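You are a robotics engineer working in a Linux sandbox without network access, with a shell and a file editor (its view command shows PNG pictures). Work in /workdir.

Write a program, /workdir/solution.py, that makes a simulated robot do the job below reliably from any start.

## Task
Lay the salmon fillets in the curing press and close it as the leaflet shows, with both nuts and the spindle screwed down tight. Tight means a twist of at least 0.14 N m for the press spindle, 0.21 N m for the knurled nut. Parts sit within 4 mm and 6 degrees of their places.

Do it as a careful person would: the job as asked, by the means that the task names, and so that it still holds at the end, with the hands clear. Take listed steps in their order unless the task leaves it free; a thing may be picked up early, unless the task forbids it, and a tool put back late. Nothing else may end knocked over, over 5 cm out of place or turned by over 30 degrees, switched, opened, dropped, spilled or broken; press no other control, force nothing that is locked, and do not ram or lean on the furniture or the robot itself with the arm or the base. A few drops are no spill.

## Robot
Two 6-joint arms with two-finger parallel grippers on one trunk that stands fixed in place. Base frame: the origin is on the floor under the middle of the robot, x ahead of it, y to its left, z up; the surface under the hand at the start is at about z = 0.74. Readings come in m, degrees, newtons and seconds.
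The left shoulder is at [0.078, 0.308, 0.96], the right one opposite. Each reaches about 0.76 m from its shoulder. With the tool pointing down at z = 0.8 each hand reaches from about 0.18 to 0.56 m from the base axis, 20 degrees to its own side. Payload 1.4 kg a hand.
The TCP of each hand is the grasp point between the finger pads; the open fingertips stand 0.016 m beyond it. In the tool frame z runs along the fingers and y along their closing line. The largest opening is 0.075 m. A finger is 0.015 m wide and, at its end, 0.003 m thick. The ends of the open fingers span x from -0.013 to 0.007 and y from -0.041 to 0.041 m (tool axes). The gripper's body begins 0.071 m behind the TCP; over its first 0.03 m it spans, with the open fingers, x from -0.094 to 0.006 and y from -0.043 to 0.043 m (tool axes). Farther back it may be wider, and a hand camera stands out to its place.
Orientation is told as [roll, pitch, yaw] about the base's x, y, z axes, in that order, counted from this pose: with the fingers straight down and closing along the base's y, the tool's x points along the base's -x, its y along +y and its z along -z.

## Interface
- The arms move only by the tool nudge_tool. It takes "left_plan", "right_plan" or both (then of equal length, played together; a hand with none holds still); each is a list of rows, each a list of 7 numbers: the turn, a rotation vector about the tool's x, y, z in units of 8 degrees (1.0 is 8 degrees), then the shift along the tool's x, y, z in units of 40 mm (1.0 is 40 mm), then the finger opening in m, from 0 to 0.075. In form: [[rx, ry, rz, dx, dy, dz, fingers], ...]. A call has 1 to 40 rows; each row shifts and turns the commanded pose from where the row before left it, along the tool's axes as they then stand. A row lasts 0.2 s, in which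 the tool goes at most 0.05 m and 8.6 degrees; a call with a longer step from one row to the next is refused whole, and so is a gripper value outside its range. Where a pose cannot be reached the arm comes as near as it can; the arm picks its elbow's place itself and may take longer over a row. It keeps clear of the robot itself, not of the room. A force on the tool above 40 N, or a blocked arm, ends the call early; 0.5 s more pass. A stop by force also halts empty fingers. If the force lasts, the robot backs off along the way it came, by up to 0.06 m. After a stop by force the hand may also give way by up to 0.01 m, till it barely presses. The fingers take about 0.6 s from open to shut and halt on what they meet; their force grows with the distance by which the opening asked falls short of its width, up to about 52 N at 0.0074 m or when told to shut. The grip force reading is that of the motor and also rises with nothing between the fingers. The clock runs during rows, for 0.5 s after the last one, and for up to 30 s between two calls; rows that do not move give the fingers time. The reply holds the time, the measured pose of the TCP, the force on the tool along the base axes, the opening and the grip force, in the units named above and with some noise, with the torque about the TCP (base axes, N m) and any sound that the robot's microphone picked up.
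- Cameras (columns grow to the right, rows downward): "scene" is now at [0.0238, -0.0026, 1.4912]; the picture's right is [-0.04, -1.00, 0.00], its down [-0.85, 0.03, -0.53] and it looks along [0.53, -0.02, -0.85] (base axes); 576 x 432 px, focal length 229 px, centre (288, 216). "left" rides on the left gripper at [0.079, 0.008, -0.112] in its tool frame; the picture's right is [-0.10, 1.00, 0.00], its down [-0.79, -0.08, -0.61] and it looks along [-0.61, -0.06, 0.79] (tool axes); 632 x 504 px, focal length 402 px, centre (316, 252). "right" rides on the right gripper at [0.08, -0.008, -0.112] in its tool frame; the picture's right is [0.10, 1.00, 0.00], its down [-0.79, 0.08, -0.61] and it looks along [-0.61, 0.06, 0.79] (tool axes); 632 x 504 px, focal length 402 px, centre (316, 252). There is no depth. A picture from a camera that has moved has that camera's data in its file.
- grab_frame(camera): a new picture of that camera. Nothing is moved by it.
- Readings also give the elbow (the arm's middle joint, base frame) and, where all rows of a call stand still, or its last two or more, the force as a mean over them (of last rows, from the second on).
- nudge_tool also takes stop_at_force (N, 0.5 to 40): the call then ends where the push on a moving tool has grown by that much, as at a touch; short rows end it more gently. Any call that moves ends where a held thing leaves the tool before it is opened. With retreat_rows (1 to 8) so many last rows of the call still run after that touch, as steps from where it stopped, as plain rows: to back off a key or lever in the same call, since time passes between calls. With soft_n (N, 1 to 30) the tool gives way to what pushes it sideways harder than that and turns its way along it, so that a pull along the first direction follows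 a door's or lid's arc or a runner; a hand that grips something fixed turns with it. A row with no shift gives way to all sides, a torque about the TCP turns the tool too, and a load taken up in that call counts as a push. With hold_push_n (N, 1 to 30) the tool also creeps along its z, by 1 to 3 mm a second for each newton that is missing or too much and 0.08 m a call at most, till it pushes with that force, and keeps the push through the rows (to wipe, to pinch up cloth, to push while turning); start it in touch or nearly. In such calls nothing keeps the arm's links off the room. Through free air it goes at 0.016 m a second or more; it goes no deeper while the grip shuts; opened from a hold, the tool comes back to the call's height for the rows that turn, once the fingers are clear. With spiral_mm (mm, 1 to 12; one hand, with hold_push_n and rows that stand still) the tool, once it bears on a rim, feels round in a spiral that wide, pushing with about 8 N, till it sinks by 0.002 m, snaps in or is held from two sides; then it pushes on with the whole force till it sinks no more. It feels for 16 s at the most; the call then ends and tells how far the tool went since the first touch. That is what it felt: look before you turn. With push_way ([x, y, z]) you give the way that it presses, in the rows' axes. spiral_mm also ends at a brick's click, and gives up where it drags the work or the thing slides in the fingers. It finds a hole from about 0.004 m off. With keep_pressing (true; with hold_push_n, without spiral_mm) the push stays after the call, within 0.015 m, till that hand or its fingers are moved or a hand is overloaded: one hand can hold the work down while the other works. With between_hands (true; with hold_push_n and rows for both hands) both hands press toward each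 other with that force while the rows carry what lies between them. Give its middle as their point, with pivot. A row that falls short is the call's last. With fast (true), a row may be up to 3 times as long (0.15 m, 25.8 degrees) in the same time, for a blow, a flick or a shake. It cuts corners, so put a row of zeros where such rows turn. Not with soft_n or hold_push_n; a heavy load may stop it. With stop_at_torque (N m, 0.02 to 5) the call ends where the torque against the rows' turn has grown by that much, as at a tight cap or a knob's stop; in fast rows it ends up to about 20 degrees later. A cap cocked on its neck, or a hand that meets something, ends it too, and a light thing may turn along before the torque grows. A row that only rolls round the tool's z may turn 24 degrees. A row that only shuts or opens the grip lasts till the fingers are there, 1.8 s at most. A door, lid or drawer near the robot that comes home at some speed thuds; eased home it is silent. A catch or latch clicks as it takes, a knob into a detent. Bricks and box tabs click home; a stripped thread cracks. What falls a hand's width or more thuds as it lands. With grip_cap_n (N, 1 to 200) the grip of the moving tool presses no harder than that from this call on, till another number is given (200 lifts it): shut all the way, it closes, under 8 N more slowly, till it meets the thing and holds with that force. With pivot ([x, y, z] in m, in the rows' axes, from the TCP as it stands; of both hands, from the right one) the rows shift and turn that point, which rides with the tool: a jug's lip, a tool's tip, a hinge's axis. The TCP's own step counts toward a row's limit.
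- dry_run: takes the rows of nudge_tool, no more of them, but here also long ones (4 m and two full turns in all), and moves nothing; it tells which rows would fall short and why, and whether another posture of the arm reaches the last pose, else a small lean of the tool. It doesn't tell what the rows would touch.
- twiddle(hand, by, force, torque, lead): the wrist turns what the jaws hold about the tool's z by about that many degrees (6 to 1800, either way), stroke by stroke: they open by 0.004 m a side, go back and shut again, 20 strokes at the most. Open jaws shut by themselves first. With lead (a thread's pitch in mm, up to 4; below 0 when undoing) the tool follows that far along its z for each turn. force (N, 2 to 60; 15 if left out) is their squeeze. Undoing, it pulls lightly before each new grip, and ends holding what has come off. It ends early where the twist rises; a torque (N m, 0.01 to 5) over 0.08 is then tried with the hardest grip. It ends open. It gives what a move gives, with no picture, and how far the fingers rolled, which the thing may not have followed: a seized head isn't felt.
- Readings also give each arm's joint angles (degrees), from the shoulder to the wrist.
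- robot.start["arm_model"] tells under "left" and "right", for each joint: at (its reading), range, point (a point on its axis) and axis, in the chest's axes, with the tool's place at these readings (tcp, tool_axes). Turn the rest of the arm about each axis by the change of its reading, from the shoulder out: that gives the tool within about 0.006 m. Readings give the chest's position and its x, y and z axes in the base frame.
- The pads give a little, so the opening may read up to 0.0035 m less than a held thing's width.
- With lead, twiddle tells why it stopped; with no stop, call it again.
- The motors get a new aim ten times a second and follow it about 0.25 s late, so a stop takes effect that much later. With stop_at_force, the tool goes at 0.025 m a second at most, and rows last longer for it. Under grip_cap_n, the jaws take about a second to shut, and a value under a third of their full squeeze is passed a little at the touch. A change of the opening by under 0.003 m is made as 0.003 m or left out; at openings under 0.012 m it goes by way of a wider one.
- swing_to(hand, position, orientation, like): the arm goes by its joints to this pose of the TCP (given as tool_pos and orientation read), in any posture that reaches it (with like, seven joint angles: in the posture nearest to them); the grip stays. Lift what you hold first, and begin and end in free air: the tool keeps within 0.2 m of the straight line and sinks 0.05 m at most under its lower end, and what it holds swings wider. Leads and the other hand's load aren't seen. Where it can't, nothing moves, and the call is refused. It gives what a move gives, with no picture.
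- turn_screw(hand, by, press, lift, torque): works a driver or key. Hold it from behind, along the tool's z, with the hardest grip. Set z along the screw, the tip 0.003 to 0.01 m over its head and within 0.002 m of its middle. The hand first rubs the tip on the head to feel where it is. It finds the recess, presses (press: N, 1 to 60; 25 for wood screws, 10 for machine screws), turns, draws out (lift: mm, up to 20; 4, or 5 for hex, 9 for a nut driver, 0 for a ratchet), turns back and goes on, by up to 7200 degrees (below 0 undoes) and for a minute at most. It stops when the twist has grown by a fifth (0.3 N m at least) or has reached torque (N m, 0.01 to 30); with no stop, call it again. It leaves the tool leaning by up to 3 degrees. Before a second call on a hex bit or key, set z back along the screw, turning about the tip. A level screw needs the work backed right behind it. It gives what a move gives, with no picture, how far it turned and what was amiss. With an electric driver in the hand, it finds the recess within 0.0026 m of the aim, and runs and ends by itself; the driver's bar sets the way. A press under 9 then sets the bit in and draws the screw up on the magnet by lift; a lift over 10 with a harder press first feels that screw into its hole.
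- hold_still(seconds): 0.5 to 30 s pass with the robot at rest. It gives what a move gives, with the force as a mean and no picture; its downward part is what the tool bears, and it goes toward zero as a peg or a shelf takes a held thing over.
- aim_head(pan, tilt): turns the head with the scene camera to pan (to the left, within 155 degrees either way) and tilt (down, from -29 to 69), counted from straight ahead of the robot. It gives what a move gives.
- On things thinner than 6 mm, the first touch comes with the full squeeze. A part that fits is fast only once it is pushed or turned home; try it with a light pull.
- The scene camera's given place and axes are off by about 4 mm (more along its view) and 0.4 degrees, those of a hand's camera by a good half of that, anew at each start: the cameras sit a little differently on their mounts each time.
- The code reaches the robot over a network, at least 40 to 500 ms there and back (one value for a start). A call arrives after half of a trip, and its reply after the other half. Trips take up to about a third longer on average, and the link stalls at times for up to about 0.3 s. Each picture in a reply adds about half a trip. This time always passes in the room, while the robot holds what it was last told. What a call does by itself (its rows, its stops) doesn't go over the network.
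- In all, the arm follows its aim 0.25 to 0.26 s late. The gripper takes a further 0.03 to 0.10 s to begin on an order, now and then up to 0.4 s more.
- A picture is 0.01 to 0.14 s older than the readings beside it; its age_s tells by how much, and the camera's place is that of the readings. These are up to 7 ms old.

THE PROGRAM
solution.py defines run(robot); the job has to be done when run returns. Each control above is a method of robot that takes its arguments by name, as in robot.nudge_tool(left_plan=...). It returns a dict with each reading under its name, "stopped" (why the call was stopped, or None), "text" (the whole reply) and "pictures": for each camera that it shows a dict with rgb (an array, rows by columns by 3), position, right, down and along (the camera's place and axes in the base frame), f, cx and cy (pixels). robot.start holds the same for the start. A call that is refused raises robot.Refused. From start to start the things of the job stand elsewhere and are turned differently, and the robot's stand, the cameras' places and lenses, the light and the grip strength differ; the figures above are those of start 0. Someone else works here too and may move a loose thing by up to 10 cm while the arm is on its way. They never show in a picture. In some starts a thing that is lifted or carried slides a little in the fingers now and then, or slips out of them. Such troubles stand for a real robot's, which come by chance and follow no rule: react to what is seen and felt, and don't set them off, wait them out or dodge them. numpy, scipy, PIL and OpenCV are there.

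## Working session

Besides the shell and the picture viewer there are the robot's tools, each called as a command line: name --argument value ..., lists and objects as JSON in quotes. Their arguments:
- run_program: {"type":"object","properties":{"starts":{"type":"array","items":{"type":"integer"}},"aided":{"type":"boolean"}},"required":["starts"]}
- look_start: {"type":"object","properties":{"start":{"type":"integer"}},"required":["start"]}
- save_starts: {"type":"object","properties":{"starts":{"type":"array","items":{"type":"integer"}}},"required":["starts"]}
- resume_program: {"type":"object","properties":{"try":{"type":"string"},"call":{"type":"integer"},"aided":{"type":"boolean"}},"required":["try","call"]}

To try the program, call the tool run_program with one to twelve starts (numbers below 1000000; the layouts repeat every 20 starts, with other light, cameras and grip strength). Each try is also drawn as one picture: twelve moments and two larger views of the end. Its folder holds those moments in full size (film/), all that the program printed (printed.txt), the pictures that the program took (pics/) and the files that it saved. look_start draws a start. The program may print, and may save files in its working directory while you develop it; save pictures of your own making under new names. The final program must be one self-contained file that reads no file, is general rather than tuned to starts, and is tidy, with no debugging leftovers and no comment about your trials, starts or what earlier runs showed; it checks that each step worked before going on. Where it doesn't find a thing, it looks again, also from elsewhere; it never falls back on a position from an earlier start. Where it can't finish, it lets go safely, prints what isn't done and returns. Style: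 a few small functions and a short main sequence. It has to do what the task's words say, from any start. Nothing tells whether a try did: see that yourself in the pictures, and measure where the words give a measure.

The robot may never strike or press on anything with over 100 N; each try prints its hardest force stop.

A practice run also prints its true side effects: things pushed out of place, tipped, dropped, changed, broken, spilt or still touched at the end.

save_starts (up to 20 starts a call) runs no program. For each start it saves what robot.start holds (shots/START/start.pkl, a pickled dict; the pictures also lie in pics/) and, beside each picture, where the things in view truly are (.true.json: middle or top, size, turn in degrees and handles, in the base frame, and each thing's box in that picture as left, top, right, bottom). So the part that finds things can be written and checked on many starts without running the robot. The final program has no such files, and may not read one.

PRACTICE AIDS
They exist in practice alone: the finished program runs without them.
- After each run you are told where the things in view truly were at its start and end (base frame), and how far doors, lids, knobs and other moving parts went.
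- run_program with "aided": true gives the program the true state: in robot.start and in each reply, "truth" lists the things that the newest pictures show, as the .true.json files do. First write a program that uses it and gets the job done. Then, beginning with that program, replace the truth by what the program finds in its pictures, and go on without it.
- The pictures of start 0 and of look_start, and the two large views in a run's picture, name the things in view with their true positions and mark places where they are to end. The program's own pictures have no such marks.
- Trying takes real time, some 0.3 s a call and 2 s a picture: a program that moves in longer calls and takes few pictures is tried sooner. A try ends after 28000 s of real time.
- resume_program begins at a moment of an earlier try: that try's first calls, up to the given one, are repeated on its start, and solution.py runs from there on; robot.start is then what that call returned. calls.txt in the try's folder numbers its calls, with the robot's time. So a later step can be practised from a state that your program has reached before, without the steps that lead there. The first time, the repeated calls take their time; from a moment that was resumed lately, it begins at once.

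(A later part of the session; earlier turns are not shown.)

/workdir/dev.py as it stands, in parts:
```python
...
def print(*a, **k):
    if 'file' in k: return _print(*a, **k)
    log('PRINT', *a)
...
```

```bash
cd /workdir && cat > t27.py <<'E'
import pickle,numpy as np,sys
np.set_printoptions(precision=2,suppress=True,linewidth=220,sign=' ')
D=pickle.load(open(sys.argv[1],'rb'))
for tag,n,t,c,offs,q,j,F,M in D:
    if n==sys.argv[2] and tag.startswith(sys.argv[3]): print(f'{tag:16s}{t:6.1f}',len(offs),offs[-1],'q',q-c,'d',q-c-offs[-1],F)
E
python3 t27.py runs/023_start0/ident.pkl left 1
```

```text
1 swing          202.5 1 [ 0.  0.  0.  0.  0.  0.] q [-0.02  0.03 -0.19  0.63 -0.57 -0.41] d [-0.02  0.03 -0.19  0.63 -0.57 -0.41] [ 2.8  0.1  2. ]
1 hold           204.2 1 [ 0.  0.  0.  0.  0.  0.] q [-0.02  0.03 -0.19  0.63 -0.57 -0.41] d [-0.02  0.03 -0.19  0.63 -0.57 -0.41] [ 2.2 -0.5  2.3]
1 hold           206.8 1 [ 0.  0.  0.  0.  0.  0.] q [-0.02  0.03 -0.19  0.63 -0.57 -0.41] d [-0.02  0.03 -0.19  0.63 -0.57 -0.41] [ 2.1 -0.6  1.6]
1 hold           210.5 1 [ 0.  0.  0.  0.  0.  0.] q [-0.02  0.03 -0.19  0.63 -0.57 -0.41] d [-0.02  0.03 -0.19  0.63 -0.57 -0.41] [ 2.7  0.8  1.5]
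1 zero           211.5 2 [ 0.  0.  0.  0.  0.  0.] q [-0.02  0.03 -0.19  0.63 -0.57 -0.41] d [-0.02  0.03 -0.19  0.63 -0.57 -0.41] [ 3.2 -0.3  1.7]
1 zero           212.6 2 [ 0.  0.  0.  0.  0.  0.] q [ 0.02  0.04 -0.21  0.65 -0.44 -0.38] d [ 0.02  0.04 -0.21  0.65 -0.44 -0.38] [ 2.9 -0.6  1.9]
1 zero           213.6 2 [ 0.  0.  0.  0.  0.  0.] q [ 0.02  0.04 -0.21  0.65 -0.44 -0.38] d [ 0.02  0.04 -0.21  0.65 -0.44 -0.38] [ 3.3 -0.6  1.6]
1 stair          214.9 3 [ 0.07  0.1   0.1   0.2   0.15  0.15] q [ 0.06  0.14 -0.27  0.52 -0.33 -0.07] d [-0.01  0.04 -0.37  0.32 -0.48 -0.22] [-7.2  1.3 -3. ]
1 stair          216.2 3 [ 0.14  0.2   0.2   0.4   0.3   0.3 ] q [ 0.05  0.09  0.33  0.47 -0.27 -0.04] d [-0.09 -0.11  0.13  0.07 -0.57 -0.34] [-6.1  1.  -3.5]
1 stair          217.4 3 [ 0.21  0.3   0.3   0.6   0.45  0.45] q [ 0.12  0.05  0.5   0.44 -0.23  0.01] d [-0.09 -0.25  0.2  -0.16 -0.68 -0.44] [-7.8  0.7 -2.7]
1 stair          218.7 3 [ 0.28  0.4   0.4   0.8   0.6   0.6 ] q [ 0.22  0.08  0.49  0.44  0.08  0.45] d [-0.06 -0.32  0.09 -0.36 -0.52 -0.15] [-2.6  0.4  0.6]
1 stair          219.9 3 [ 0.35  0.5   0.5   1.    0.75  0.75] q [ 0.29  0.28  0.47  0.57  0.27  0.38] d [-0.06 -0.22 -0.03 -0.43 -0.48 -0.37] [-7.9  0.8 -1.7]
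1 stair          221.2 3 [ 0.42  0.6   0.6   1.2   0.9   0.9 ] q [ 0.3   0.23  0.86  0.44  0.33  0.48] d [-0.12 -0.37  0.26 -0.76 -0.57 -0.42] [-3.2  0.7 -0.7]
1 stair          222.4 3 [ 0.49  0.7   0.7   1.4   1.05  1.05] q [ 0.5   0.53  0.57  0.96  0.56  0.81] d [ 0.01 -0.17 -0.13 -0.44 -0.49 -0.24] [-7.4  1.4 -2.9]
1 stair          223.7 3 [ 0.56  0.8   0.8   1.6   1.2   1.2 ] q [ 0.57  0.53  0.96  1.18  0.68  0.83] d [ 0.01 -0.27  0.16 -0.42 -0.52 -0.37] [ 1.1 -0.6  2.5]
1 stair          225.0 3 [ 0.63  0.9   0.9   1.8   1.35  1.35] q [ 0.46  0.76  0.89  1.22  0.66  0.85] d [-0.17 -0.14 -0.01 -0.58 -0.69 -0.5 ] [-7.6  1.5 -1.9]
1 stair          226.2 3 [ 0.7  1.   1.   2.   1.5  1.5] q [ 0.66  0.8   1.1   1.44  1.22  1.11] d [-0.04 -0.2   0.1  -0.56 -0.28 -0.39] [ 1.2  0.1  0.9]
1 stair          227.5 3 [ 0.63  0.9   0.9   1.8   1.35  1.35] q [ 0.61  0.99  0.34  1.8   1.21  1.05] d [-0.02  0.09 -0.56 -0.   -0.14 -0.3 ] [-8.3  0.3 -2.9]
1 stair          228.8 3 [ 0.56  0.8   0.8   1.6   1.2   1.2 ] q [ 0.59  0.93  0.85  1.86  1.25  1.08] d [ 0.03  0.13  0.05  0.26  0.05 -0.12] [-0.9 -0.5 -1.2]
1 stair          230.0 3 [ 0.49  0.7   0.7   1.4   1.05  1.05] q [ 0.58  0.88  0.61  1.75  1.24  1.11] d [ 0.09  0.18 -0.09  0.35  0.19  0.06] [ 3.7 -1.4  2. ]
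1 stair          231.3 3 [ 0.42  0.6   0.6   1.2   0.9   0.9 ] q [ 0.46  0.86  0.38  1.78  1.08  1.  ] d [ 0.04  0.26 -0.22  0.58  0.18  0.1 ] [ 6.4 -0.8  2.1]
1 stair          232.6 3 [ 0.35  0.5   0.5   1.    0.75  0.75] q [ 0.45  0.92  0.23  1.86  1.08  1.  ] d [ 0.1   0.42 -0.27  0.86  0.33  0.25] [-2.  -0.2 -2.3]
1 stair          233.8 3 [ 0.28  0.4   0.4   0.8   0.6   0.6 ] q [ 0.46  0.81  0.03  1.67  1.06  0.89] d [ 0.18  0.41 -0.37  0.87  0.46  0.29] [ 6.3 -0.8  1.4]
1 stair          235.1 3 [ 0.21  0.3   0.3   0.6   0.45  0.45] q [ 0.24  0.49  0.39  1.    0.81  0.83] d [ 0.03  0.19  0.09  0.4   0.36  0.38] [-3.  -0.7 -1.9]
1 stair          236.3 3 [ 0.14  0.2   0.2   0.4   0.3   0.3 ] q [ 0.21  0.58  0.16  1.14  0.82  0.73] d [ 0.07  0.38 -0.04  0.74  0.52  0.43] [-2.2  0.5 -2.2]
1 stair          237.6 3 [ 0.07  0.1   0.1   0.2   0.15  0.15] q [ 0.15  0.28  0.34  0.63  0.55  0.34] d [ 0.08  0.18  0.24  0.43  0.4   0.19] [ 6.9 -1.3  2.4]
1 stair          238.9 3 [ 0.  0.  0.  0.  0.  0.] q [-0.1   0.25 -0.11  0.58  0.23  0.34] d [-0.1   0.25 -0.11  0.58  0.23  0.34] [-0.9 -0.6 -1.9]
1 stair          240.1 3 [-0.07 -0.1  -0.1  -0.2  -0.15 -0.15] q [-0.06  0.31 -0.34  0.56  0.27  0.35] d [ 0.01  0.41 -0.24  0.76  0.42  0.5 ] [-0.1  0.5 -1.4]
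1 stair          241.4 3 [-0.14 -0.2  -0.2  -0.4  -0.3  -0.3 ] q [-0.12  0.26 -0.63  0.58  0.14  0.07] d [ 0.02  0.46 -0.43  0.98  0.44  0.37] [ 8.7 -0.9  1.4]
1 stair          242.8 3 [-0.21 -0.3  -0.3  -0.6  -0.45 -0.45] q [-0.2  -0.08 -0.09 -0.23  0.1   0.04] d [ 0.01  0.22  0.21  0.37  0.55  0.49] [ 7.8 -1.1  1.8]
1 stair          244.0 3 [-0.28 -0.4  -0.4  -0.8  -0.6  -0.6 ] q [-0.28  0.11 -0.98 -0.06 -0.28 -0.4 ] d [ 0.    0.51 -0.58  0.74  0.32  0.2 ] [-2.8  0.2 -2.9]
1 stair          245.2 3 [-0.35 -0.5  -0.5  -1.   -0.75 -0.75] q [-0.31 -0.09 -0.59 -0.33 -0.12 -0.36] d [ 0.04  0.41 -0.09  0.67  0.63  0.39] [ 6.5 -0.7  1.3]
1 stair          246.5 3 [-0.42 -0.6  -0.6  -1.2  -0.9  -0.9 ] q [-0.38 -0.39 -0.31 -0.94 -0.49 -0.8 ] d [ 0.04  0.21  0.29  0.26  0.41  0.1 ] [ 9.4 -0.5  1.5]
1 stair          247.8 3 [-0.49 -0.7  -0.7  -1.4  -1.05 -1.05] q [-0.6  -0.38 -0.76 -0.93 -0.89 -0.84] d [-0.11  0.32 -0.06  0.47  0.16  0.21] [ 8.1 -1.5  1.7]
1 stair          249.1 3 [-0.56 -0.8  -0.8  -1.6  -1.2  -1.2 ] q [-0.56 -0.33 -0.88 -0.85 -0.85 -0.81] d [ 0.    0.47 -0.08  0.75  0.35  0.39] [ 2.  -0.2 -0.8]
1 stair          250.3 3 [-0.63 -0.9  -0.9  -1.8  -1.35 -1.35] q [-0.63 -0.52 -1.05 -1.1  -0.87 -0.89] d [ 0.    0.38 -0.15  0.7   0.48  0.46] [ 7.9 -1.   3. ]
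1 stair          251.6 3 [-0.7 -1.  -1.  -2.  -1.5 -1.5] q [-0.7  -0.88 -0.68 -1.62 -1.12 -1.18] d [-0.    0.12  0.32  0.38  0.38  0.32] [ 8.8 -1.4  3. ]
1 stair          252.8 3 [-0.63 -0.9  -0.9  -1.8  -1.35 -1.35] q [-0.66 -0.82 -0.7  -1.66 -1.08 -1.15] d [-0.03  0.08  0.2   0.14  0.27  0.2 ] [ 5.6  0.1  1.7]
1 stair          254.1 3 [-0.56 -0.8  -0.8  -1.6  -1.2  -1.2 ] q [-0.55 -0.75 -0.67 -1.66 -1.08 -1.13] d [ 0.01  0.05  0.13 -0.06  0.12  0.07] [ 0.6  0.2 -0.6]
1 stair          255.4 3 [-0.49 -0.7  -0.7  -1.4  -1.05 -1.05] q [-0.48 -0.79 -0.08 -1.71 -1.03 -1.12] d [ 0.01 -0.09  0.62 -0.31  0.02 -0.07] [-1.5  0.3 -2.6]
1 stair          256.6 3 [-0.42 -0.6  -0.6  -1.2  -0.9  -0.9 ] q [-0.5  -0.76 -0.15 -1.67 -1.05 -1.14] d [-0.08 -0.16  0.45 -0.47 -0.15 -0.24] [-3.6  1.4 -3.4]
1 stair          257.9 3 [-0.35 -0.5  -0.5  -1.   -0.75 -0.75] q [-0.32 -0.71 -0.22 -1.64 -0.99 -1.08] d [ 0.03 -0.21  0.28 -0.64 -0.24 -0.33] [-7.   0.9 -1.6]
1 stair          259.2 3 [-0.28 -0.4  -0.4  -0.8  -0.6  -0.6 ] q [-0.27 -0.53 -0.46 -1.28 -0.97 -1.04] d [ 0.01 -0.13 -0.06 -0.48 -0.37 -0.44] [-8.5  1.4 -3.2]
1 stair          260.4 3 [-0.21 -0.3  -0.3  -0.6  -0.45 -0.45] q [-0.31 -0.48 -0.41 -1.18 -1.01 -1.05] d [-0.1  -0.18 -0.11 -0.58 -0.56 -0.6 ] [-3.7  0.4 -0.5]
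1 stair          261.7 3 [-0.14 -0.2  -0.2  -0.4  -0.3  -0.3 ] q [-0.19 -0.41  0.06 -1.2  -0.76 -0.66] d [-0.05 -0.21  0.26 -0.8  -0.46 -0.36] [-7.4  0.6 -3.5]
1 stair          262.9 3 [-0.07 -0.1  -0.1  -0.2  -0.15 -0.15] q [-0.13 -0.33  0.14 -1.07 -0.71 -0.67] d [-0.06 -0.23  0.24 -0.87 -0.56 -0.52] [ 1.2  0.2  1.6]
1 stair          264.2 3 [ 0.  0.  0.  0.  0.  0.] q [-0.02 -0.42  0.62 -1.14 -0.49 -0.23] d [-0.02 -0.42  0.62 -1.14 -0.49 -0.23] [ 1.9  0.3  2.2]
1 hold           265.8 1 [ 0.  0.  0.  0.  0.  0.] q [-0.02 -0.42  0.62 -1.14 -0.49 -0.23] d [-0.02 -0.42  0.62 -1.14 -0.49 -0.23] [ 1.   0.1  1.1]
1 hold           268.6 1 [ 0.  0.  0.  0.  0.  0.] q [-0.02 -0.42  0.62 -1.14 -0.49 -0.23] d [-0.02 -0.42  0.62 -1.14 -0.49 -0.23] [ 1.9 -0.7  2.5]
1 hold           272.3 1 [ 0.  0.  0.  0.  0.  0.] q [-0.02 -0.42  0.62 -1.14 -0.49 -0.23] d [-0.02 -0.42  0.62 -1.14 -0.49 -0.23] [ 1.6  0.   1.7]
1 away           273.8 4 [-0.7  -0.95 -1.41 -1.54 -3.73 -1.37] q [-0.71 -0.53 -1.48 -0.79 -3.22 -0.95] d [-0.    0.42 -0.07  0.75  0.51  0.42] [-0.2 -0.3 -2.5]
1 degauss 1 1.5  277.4 14 [ 0.  0.  0.  0.  0.  0.] q [-0.08 -0.07 -0.29 -0.16 -0.24 -0.02] d [-0.08 -0.07 -0.29 -0.16 -0.24 -0.02] [-1.6 -0.4  0.2]
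1 away           278.9 4 [ 0.73 -0.28  0.68 -0.78  2.11  0.24] q [ 0.74 -0.07  0.32 -0.02  1.62  0.05] d [ 0.02  0.21 -0.37  0.76 -0.49 -0.19] [ 3.7 -0.4  2. ]
1 degauss 2 1.0  284.8 26 [ 0.  0.  0.  0.  0.  0.] q [ 0.09  0.01  0.22 -0.12  0.22 -0.07] d [ 0.09  0.01  0.22 -0.12  0.22 -0.07] [ 6.2 -0.4  2.2]
1 away           286.2 4 [-0.21  2.04 -0.26 -1.95  0.24 -0.05] q [-0.17  1.77  0.04 -1.49  0.23 -0.02] d [ 0.05 -0.27  0.3   0.46 -0.01  0.02] [-1.4  0.6  0.7]
1 degauss 2 1.5  292.1 26 [ 0.  0.  0.  0.  0.  0.] q [-0.01 -0.01  0.29 -0.29 -0.11 -0.01] d [-0.01 -0.01  0.29 -0.29 -0.11 -0.01] [-0.8  0.  -1.5]
1 away           293.5 4 [ 0.6  -0.74  0.64  1.36 -0.8   0.2 ] q [ 0.61 -0.68  1.28  0.08 -0.32 -0.02] d [ 0.01  0.06  0.64 -1.29  0.49 -0.21] [ 7.2 -0.7  1.8]
1 degauss 1 1.5  297.0 14 [ 0.  0.  0.  0.  0.  0.] q [-0.04 -0.02 -0.11 -0.28 -0.03  0.01] d [-0.04 -0.02 -0.11 -0.28 -0.03  0.01] [ 1.7  1.1  1.6]
1 away           298.4 4 [-0.47  1.88 -0.56 -0.72 -1.28 -0.42] q [-0.47  1.64 -0.36 -0.35 -0.96 -0.13] d [-0.01 -0.24  0.21  0.38  0.32  0.29] [-7.5  1.  -1.5]
1 degauss 2 1.0  304.3 26 [ 0.  0.  0.  0.  0.  0.] q [ 0.02 -0.03  0.19 -0.26  0.05 -0.07] d [ 0.02 -0.03  0.19 -0.26  0.05 -0.07] [ 4.5 -0.8  1.5]
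1 away           305.8 4 [-0.    0.61 -0.49 -0.3  -1.7  -0.99] q [ 0.01  0.4  -0.29 -0.29 -1.29 -0.71] d [ 0.01 -0.22  0.19  0.01  0.41  0.28] [-4.5  0.2 -1.7]
1 degauss 2 1.5  311.6 26 [ 0.  0.  0.  0.  0.  0.] q [-0.05  0.02  0.2  -0.22 -0.   -0.1 ] d [-0.05  0.02  0.2  -0.22 -0.   -0.1 ] [ 3.8 -0.3  1. ]
1 away           313.1 4 [ 1.54  0.83 -0.63 -2.14 -1.17 -0.03] q [ 1.56  0.59 -0.23 -1.82 -0.85 -0.07] d [ 0.01 -0.25  0.39  0.32  0.32 -0.04] [-8.1  0.9 -2.6]
1 degauss 1 1.5  316.6 14 [ 0.  0.  0.  0.  0.  0.] q [-0.05  0.03  0.52 -0.35 -0.01  0.12] d [-0.05  0.03  0.52 -0.35 -0.01  0.12] [ 6.1 -0.8  1.8]
1 away           318.0 4 [ 0.02 -0.6  -1.03  2.28  0.54 -0.45] q [ 0.04 -0.23 -0.98  1.74  0.32 -0.  ] d [ 0.02  0.36  0.05 -0.54 -0.22  0.44] [ 7.3 -0.1  2.1]
1 degauss 2 1.0  323.9 26 [ 0.  0.  0.  0.  0.  0.] q [ 0.09  0.08  0.09 -0.35  0.23 -0.09] d [ 0.09  0.08  0.09 -0.35  0.23 -0.09] [ 4.  -0.2  2.7]
1 away           325.3 4 [-0.12 -0.42 -2.35  0.19 -1.28 -1.2 ] q [-0.12 -0.42 -1.42 -0.43 -0.86 -0.66] d [ 0.01  0.    0.93 -0.61  0.42  0.55] [-1.7 -0.5 -2.4]
1 degauss 2 1.5  331.2 26 [ 0.  0.  0.  0.  0.  0.] q [-0.04  0.04  0.34 -0.49 -0.12 -0.04] d [-0.04  0.04  0.34 -0.49 -0.12 -0.04] [-0.3  0.1 -0.2]
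1 random         332.1 1 [-0.22  0.37 -0.59 -1.43  0.48  0.57] q [-0.14  0.25 -0.45 -0.7   0.06  0.12] d [ 0.09 -0.12  0.14  0.73 -0.42 -0.45] [-4.   0.8 -1.2]
1 after          333.7 1 [-0.22  0.37 -0.59 -1.43  0.48  0.57] q [-0.12  0.15 -0.26 -1.09  0.16  0.18] d [ 0.11 -0.21  0.32  0.35 -0.32 -0.39] [-2.7 -0.5 -0.6]
1 random         334.8 2 [-0.47  0.5  -0.5  -0.56 -0.66  0.96] q [-0.49  0.23 -0.03 -1.24 -0.39  0.34] d [-0.02 -0.27  0.47 -0.68  0.27 -0.62] [-7.8  0.8 -2.4]
1 after          336.5 1 [-0.47  0.5  -0.5  -0.56 -0.66  0.96] q [-0.48  0.23 -0.03 -1.24 -0.38  0.35] d [-0.01 -0.27  0.46 -0.68  0.28 -0.61] [-7.9  0.2 -2.4]
1 random         338.1 5 [ 0.14  0.62 -0.02 -4.11 -0.2   0.56] q [ 0.11  0.3   0.35 -3.5  -0.29  0.33] d [-0.03 -0.32  0.37  0.61 -0.09 -0.23] [-6.1  1.  -2.5]
1 random         339.0 1 [ 0.03  0.06  0.02 -2.05 -0.32 -0.01] q [-0.    0.17  0.37 -3.19 -0.29  0.27] d [-0.03  0.12  0.36 -1.13  0.02  0.28] [-3.3  0.5 -1.8]
1 after          340.7 1 [ 0.03  0.06  0.02 -2.05 -0.32 -0.01] q [-0.01  0.17  0.17 -2.68 -0.34  0.09] d [-0.04  0.12  0.15 -0.63 -0.03  0.1 ] [-3.2  0.5 -2. ]
1 random         341.8 2 [ 0.45 -0.52  0.52 -1.05 -0.79 -0.22] q [ 0.28 -0.35  1.12 -2.32 -0.48  0.08] d [-0.17  0.17  0.6  -1.26  0.31  0.3 ] [ 1.7 -0.3 -1.4]
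1 after          343.4 1 [ 0.45 -0.52  0.52 -1.05 -0.79 -0.22] q [ 0.33 -0.25  0.92 -2.01 -0.46  0.13] d [-0.12  0.27  0.39 -0.96  0.33  0.35] [ 0.3  0.5 -2.4]
1 random         345.1 5 [-0.05  0.03  0.49 -1.19 -1.3   0.09] q [-0.03 -0.19  1.13 -2.12 -1.02  0.1 ] d [ 0.02 -0.22  0.64 -0.94  0.28  0.  ] [ 0.3 -1.3  1.7]
1 random         345.9 1 [ 0.3  -0.04  0.5  -1.09 -0.73 -0.16] q [ 0.22 -0.1   0.44 -1.82 -0.86  0.11] d [-0.08 -0.06 -0.06 -0.73 -0.13  0.28] [-7.1 -0.2 -2. ]
1 after          347.6 1 [ 0.3  -0.04  0.5  -1.09 -0.73 -0.16] q [ 0.2  -0.15  0.57 -1.79 -0.96  0.03] d [-0.11 -0.11  0.06 -0.7  -0.23  0.2 ] [-7.5  0.8 -2.4]
1 random         348.6 2 [ 0.29 -0.78  0.62 -0.88 -0.17 -0.35] q [ 0.26 -0.53  0.91 -1.74 -0.73 -0.13] d [-0.02  0.25  0.29 -0.86 -0.56  0.23] [ 6.5 -0.6  0.1]
1 after          350.3 1 [ 0.29 -0.78  0.62 -0.88 -0.17 -0.35] q [ 0.24 -0.61  1.07 -1.72 -0.65 -0.13] d [-0.04  0.17  0.45 -0.83 -0.48  0.22] [ 8.3 -0.6  2. ]
1 random         352.0 5 [ 0.28 -1.    0.97 -2.23 -0.88 -0.04] q [ 0.26 -0.69  1.11 -1.78 -0.83 -0.13] d [-0.02  0.31  0.14  0.45  0.05 -0.09] [ 7.3 -0.9  0.7]
1 random         352.8 1 [ 0.68 -0.46  0.46 -2.77 -0.67 -0.04] q [ 0.58 -0.55  0.66 -2.18 -0.79 -0.1 ] d [-0.1  -0.09  0.21  0.58 -0.12 -0.06] [-5.3  1.  -2.3]
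1 after          354.5 1 [ 0.68 -0.46  0.46 -2.77 -0.67 -0.04] q [ 0.59 -0.51  0.59 -2.14 -0.78 -0.09] d [-0.09 -0.05  0.13  0.63 -0.11 -0.06] [-6.   0.8 -2. ]
1 random         355.6 2 [ 1.    0.03 -0.49  0.37 -0.7  -0.68] q [ 0.86 -0.05 -0.64 -0.27 -0.82 -0.44] d [-0.14 -0.08 -0.15 -0.64 -0.12  0.24] [-6.9  0.9 -2.4]
1 after          357.3 1 [ 1.    0.03 -0.49  0.37 -0.7  -0.68] q [ 0.87 -0.1  -0.52 -0.24 -0.82 -0.43] d [-0.13 -0.13 -0.03 -0.61 -0.12  0.25] [-8.5  1.6 -2. ]
1 random         359.0 5 [ 1.12 -0.01 -0.48  0.44  0.21  0.34] q [ 1.08 -0.15 -0.29 -0.17 -0.16 -0.34] d [-0.04 -0.14  0.19 -0.61 -0.37 -0.68] [ 2.6  0.1  1.3]
1 random         360.0 1 [ 0.19  1.    0.19 -0.12 -0.49 -0.53] q [ 0.22  0.71  0.3  -0.32 -0.16 -0.36] d [ 0.03 -0.29  0.11 -0.2   0.33  0.16] [-0.2 -0.1  1.8]
1 after          361.7 1 [ 0.19  1.    0.19 -0.12 -0.49 -0.53] q [ 0.23  0.78  0.35 -0.24 -0.16 -0.34] d [ 0.04 -0.21  0.16 -0.12  0.32  0.18] [ 0.7 -0.1  2.2]
1 random         362.9 2 [ 0.16  0.27 -0.27  0.74 -0.02 -0.61] q [ 0.15  0.35  0.5  -0.36 -0.09 -0.43] d [-0.01  0.08  0.77 -1.1  -0.07  0.18] [ 8.6 -1.4  1.9]
1 after          364.5 1 [ 0.16  0.27 -0.27  0.74 -0.02 -0.61] q [ 0.15  0.35  0.5  -0.36 -0.09 -0.43] d [-0.01  0.08  0.77 -1.1  -0.07  0.18] [ 7.5 -0.1  2. ]
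1 random         366.2 5 [ 0.35  0.85 -0.71 -0.16  0.7   0.17] q [ 0.18  0.82 -0.67 -0.26 -0.16 -0.38] d [-0.17 -0.03  0.04 -0.1  -0.86 -0.55] [-7.9  1.2 -2.7]
1 random         367.1 1 [ 0.29  1.09 -0.97 -1.57 -0.23  0.2 ] q [ 0.22  0.81 -0.23 -1.29 -0.12 -0.32] d [-0.07 -0.28  0.74  0.28  0.11 -0.51] [ 1.8  0.1  0.7]
1 after          368.7 1 [ 0.29  1.09 -0.97 -1.57 -0.23  0.2 ] q [ 0.21  0.77 -0.15 -1.55 -0.21 -0.34] d [-0.08 -0.32  0.82  0.03  0.02 -0.54] [-3.6  0.7 -0.8]
1 random         369.8 2 [-0.1   0.41 -1.07 -1.56 -0.89  0.39] q [-0.08  0.45 -0.01 -1.78 -0.51 -0.3 ] d [ 0.02  0.04  1.06 -0.22  0.38 -0.69] [ 3.6  0.8 -0.9]
1 after          371.4 1 [-0.1   0.41 -1.07 -1.56 -0.89  0.39] q [-0.12  0.44  0.01 -1.8  -0.63 -0.32] d [-0.01  0.03  1.08 -0.23  0.26 -0.71] [ 2.4  0.1 -1.3]
1 random         373.1 5 [ 0.22  0.01 -0.75 -1.52 -0.14  0.3 ] q [ 0.23  0.37 -0.41 -1.5  -0.39 -0.03] d [ 0.01  0.37  0.34  0.02 -0.26 -0.33] [ 0.1 -0.8 -2.9]
1 random         374.0 1 [ 0.69 -0.54 -0.27 -0.47 -0.35  0.62] q [ 0.57 -0.51  0.51 -1.54 -0.42  0.14] d [-0.12  0.04  0.77 -1.07 -0.07 -0.48] [ 8.  -0.9  1.8]
1 after          375.6 1 [ 0.69 -0.54 -0.27 -0.47 -0.35  0.62] q [ 0.58 -0.51  0.51 -1.55 -0.51  0.15] d [-0.1   0.04  0.77 -1.08 -0.16 -0.47] [ 6.7 -0.7  1.2]
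1 random         376.9 2 [-0.09  0.73 -0.83  0.64 -1.05  1.23] q [-0.01  0.2   0.12 -0.59 -0.64  0.82] d [ 0.08 -0.53  0.96 -1.23  0.42 -0.41] [-8.6  0.2 -3.3]
1 after          378.6 1 [-0.09  0.73 -0.83  0.64 -1.05  1.23] q [-0.01  0.2   0.12 -0.59 -0.64  0.82] d [ 0.08 -0.53  0.96 -1.23  0.42 -0.41] [-7.4  0.1 -2.5]
1 random         380.2 5 [-0.19  0.52 -0.47  1.48 -0.87 -1.48] q [-0.18  0.3  -0.05  0.19 -0.75 -1.31] d [ 0.01 -0.21  0.43 -1.3   0.12  0.18] [-0.3 -0.6  0.3]
1 random         381.2 1 [-0.38  0.4  -0.5   1.66  0.24 -1.  ] q [-0.39  0.37 -0.35  0.85 -0.31 -1.22] d [-0.01 -0.03  0.15 -0.81 -0.55 -0.22] [-6.5  0.3 -2.7]
1 after          382.8 1 [-0.38  0.4  -0.5   1.66  0.24 -1.  ] q [-0.39  0.31 -0.23  0.79 -0.31 -1.22] d [-0.01 -0.09  0.27 -0.87 -0.55 -0.22] [-5.6  1.1 -2.7]
1 random         383.9 2 [-0.75  0.93  0.24  0.7   1.72 -0.86] q [-0.75  0.81  0.42  0.82  0.98 -1.21] d [-0.01 -0.13  0.18  0.12 -0.74 -0.34] [-7.2  0.7 -2.6]
1 after          385.5 1 [-0.75  0.93  0.24  0.7   1.72 -0.86] q [-0.75  0.81  0.42  0.82  0.98 -1.21] d [-0.01 -0.13  0.18  0.12 -0.74 -0.34] [-7.2  0.4 -2.5]
1 random         387.2 5 [-0.85  0.48  0.68 -0.52  2.5  -1.19] q [-0.81  0.66  1.04 -0.21  1.88 -1.27] d [ 0.04  0.17  0.36  0.31 -0.62 -0.08] [ 5.4 -0.7  1.1]
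1 random         388.1 1 [-0.17  0.56  0.33  0.77  0.37  0.3 ] q [-0.17  0.69  0.88 -0.09  1.13 -0.37] d [ 0.01  0.13  0.54 -0.86  0.76 -0.68] [-2.  -0.3 -2.4]
1 after          389.7 1 [-0.17  0.56  0.33  0.77  0.37  0.3 ] q [-0.14  0.64  0.95 -0.11  1.05 -0.14] d [ 0.03  0.08  0.62 -0.88  0.68 -0.44] [-2.   0.9 -3.3]
1 random         390.8 2 [-0.13  0.07  0.57  1.52  0.8   1.68] q [-0.13  0.44  0.64  0.62  1.05  1.05] d [-0.    0.38  0.06 -0.9   0.25 -0.63] [ 3.1 -0.9 -0.9]
1 after          392.4 1 [-0.13  0.07  0.57  1.52  0.8   1.68] q [-0.12  0.46  0.59  0.75  1.08  1.21] d [ 0.01  0.4   0.02 -0.77  0.28 -0.47] [ 3.  -1.1 -1. ]
1 random         394.1 5 [ 0.3   0.68  0.07  1.02  0.9   1.  ] q [ 0.24  0.56  0.16  0.59  1.1   1.14] d [-0.06 -0.12  0.09 -0.43  0.2   0.14] [-4.7 -0.2  0. ]
1 random         394.9 1 [ 0.29  0.62  0.47  0.51  0.28 -0.02] q [ 0.31  0.48  0.98  0.43  0.94  0.44] d [ 0.03 -0.14  0.51 -0.08  0.66  0.46] [ 4.7 -0.8  1.8]
1 after          396.6 1 [ 0.29  0.62  0.47  0.51  0.28 -0.02] q [ 0.29  0.49  0.96  0.41  0.69  0.28] d [ 0.01 -0.13  0.5  -0.1   0.41  0.3 ] [ 0.4 -0.1  0.8]
1 random         397.6 2 [-0.14  0.96  0.24  1.09 -0.81 -1.47] q [-0.21  0.9   0.29  0.56 -0.61 -1.12] d [-0.07 -0.06  0.05 -0.53  0.2   0.35] [-7.8  1.4 -2.2]
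1 after          399.3 1 [-0.14  0.96  0.24  1.09 -0.81 -1.47] q [-0.2   0.91  0.29  0.57 -0.6  -1.11] d [-0.06 -0.05  0.05 -0.53  0.21  0.36] [-7.9  0.6 -1.8]
1 random         400.9 5 [-0.45  1.15  0.68  0.99 -1.08 -0.98] q [-0.49  0.98  0.8   0.47 -0.82 -1.08] d [-0.04 -0.17  0.13 -0.52  0.27 -0.1 ] [-4.4 -0.8 -0.7]
```

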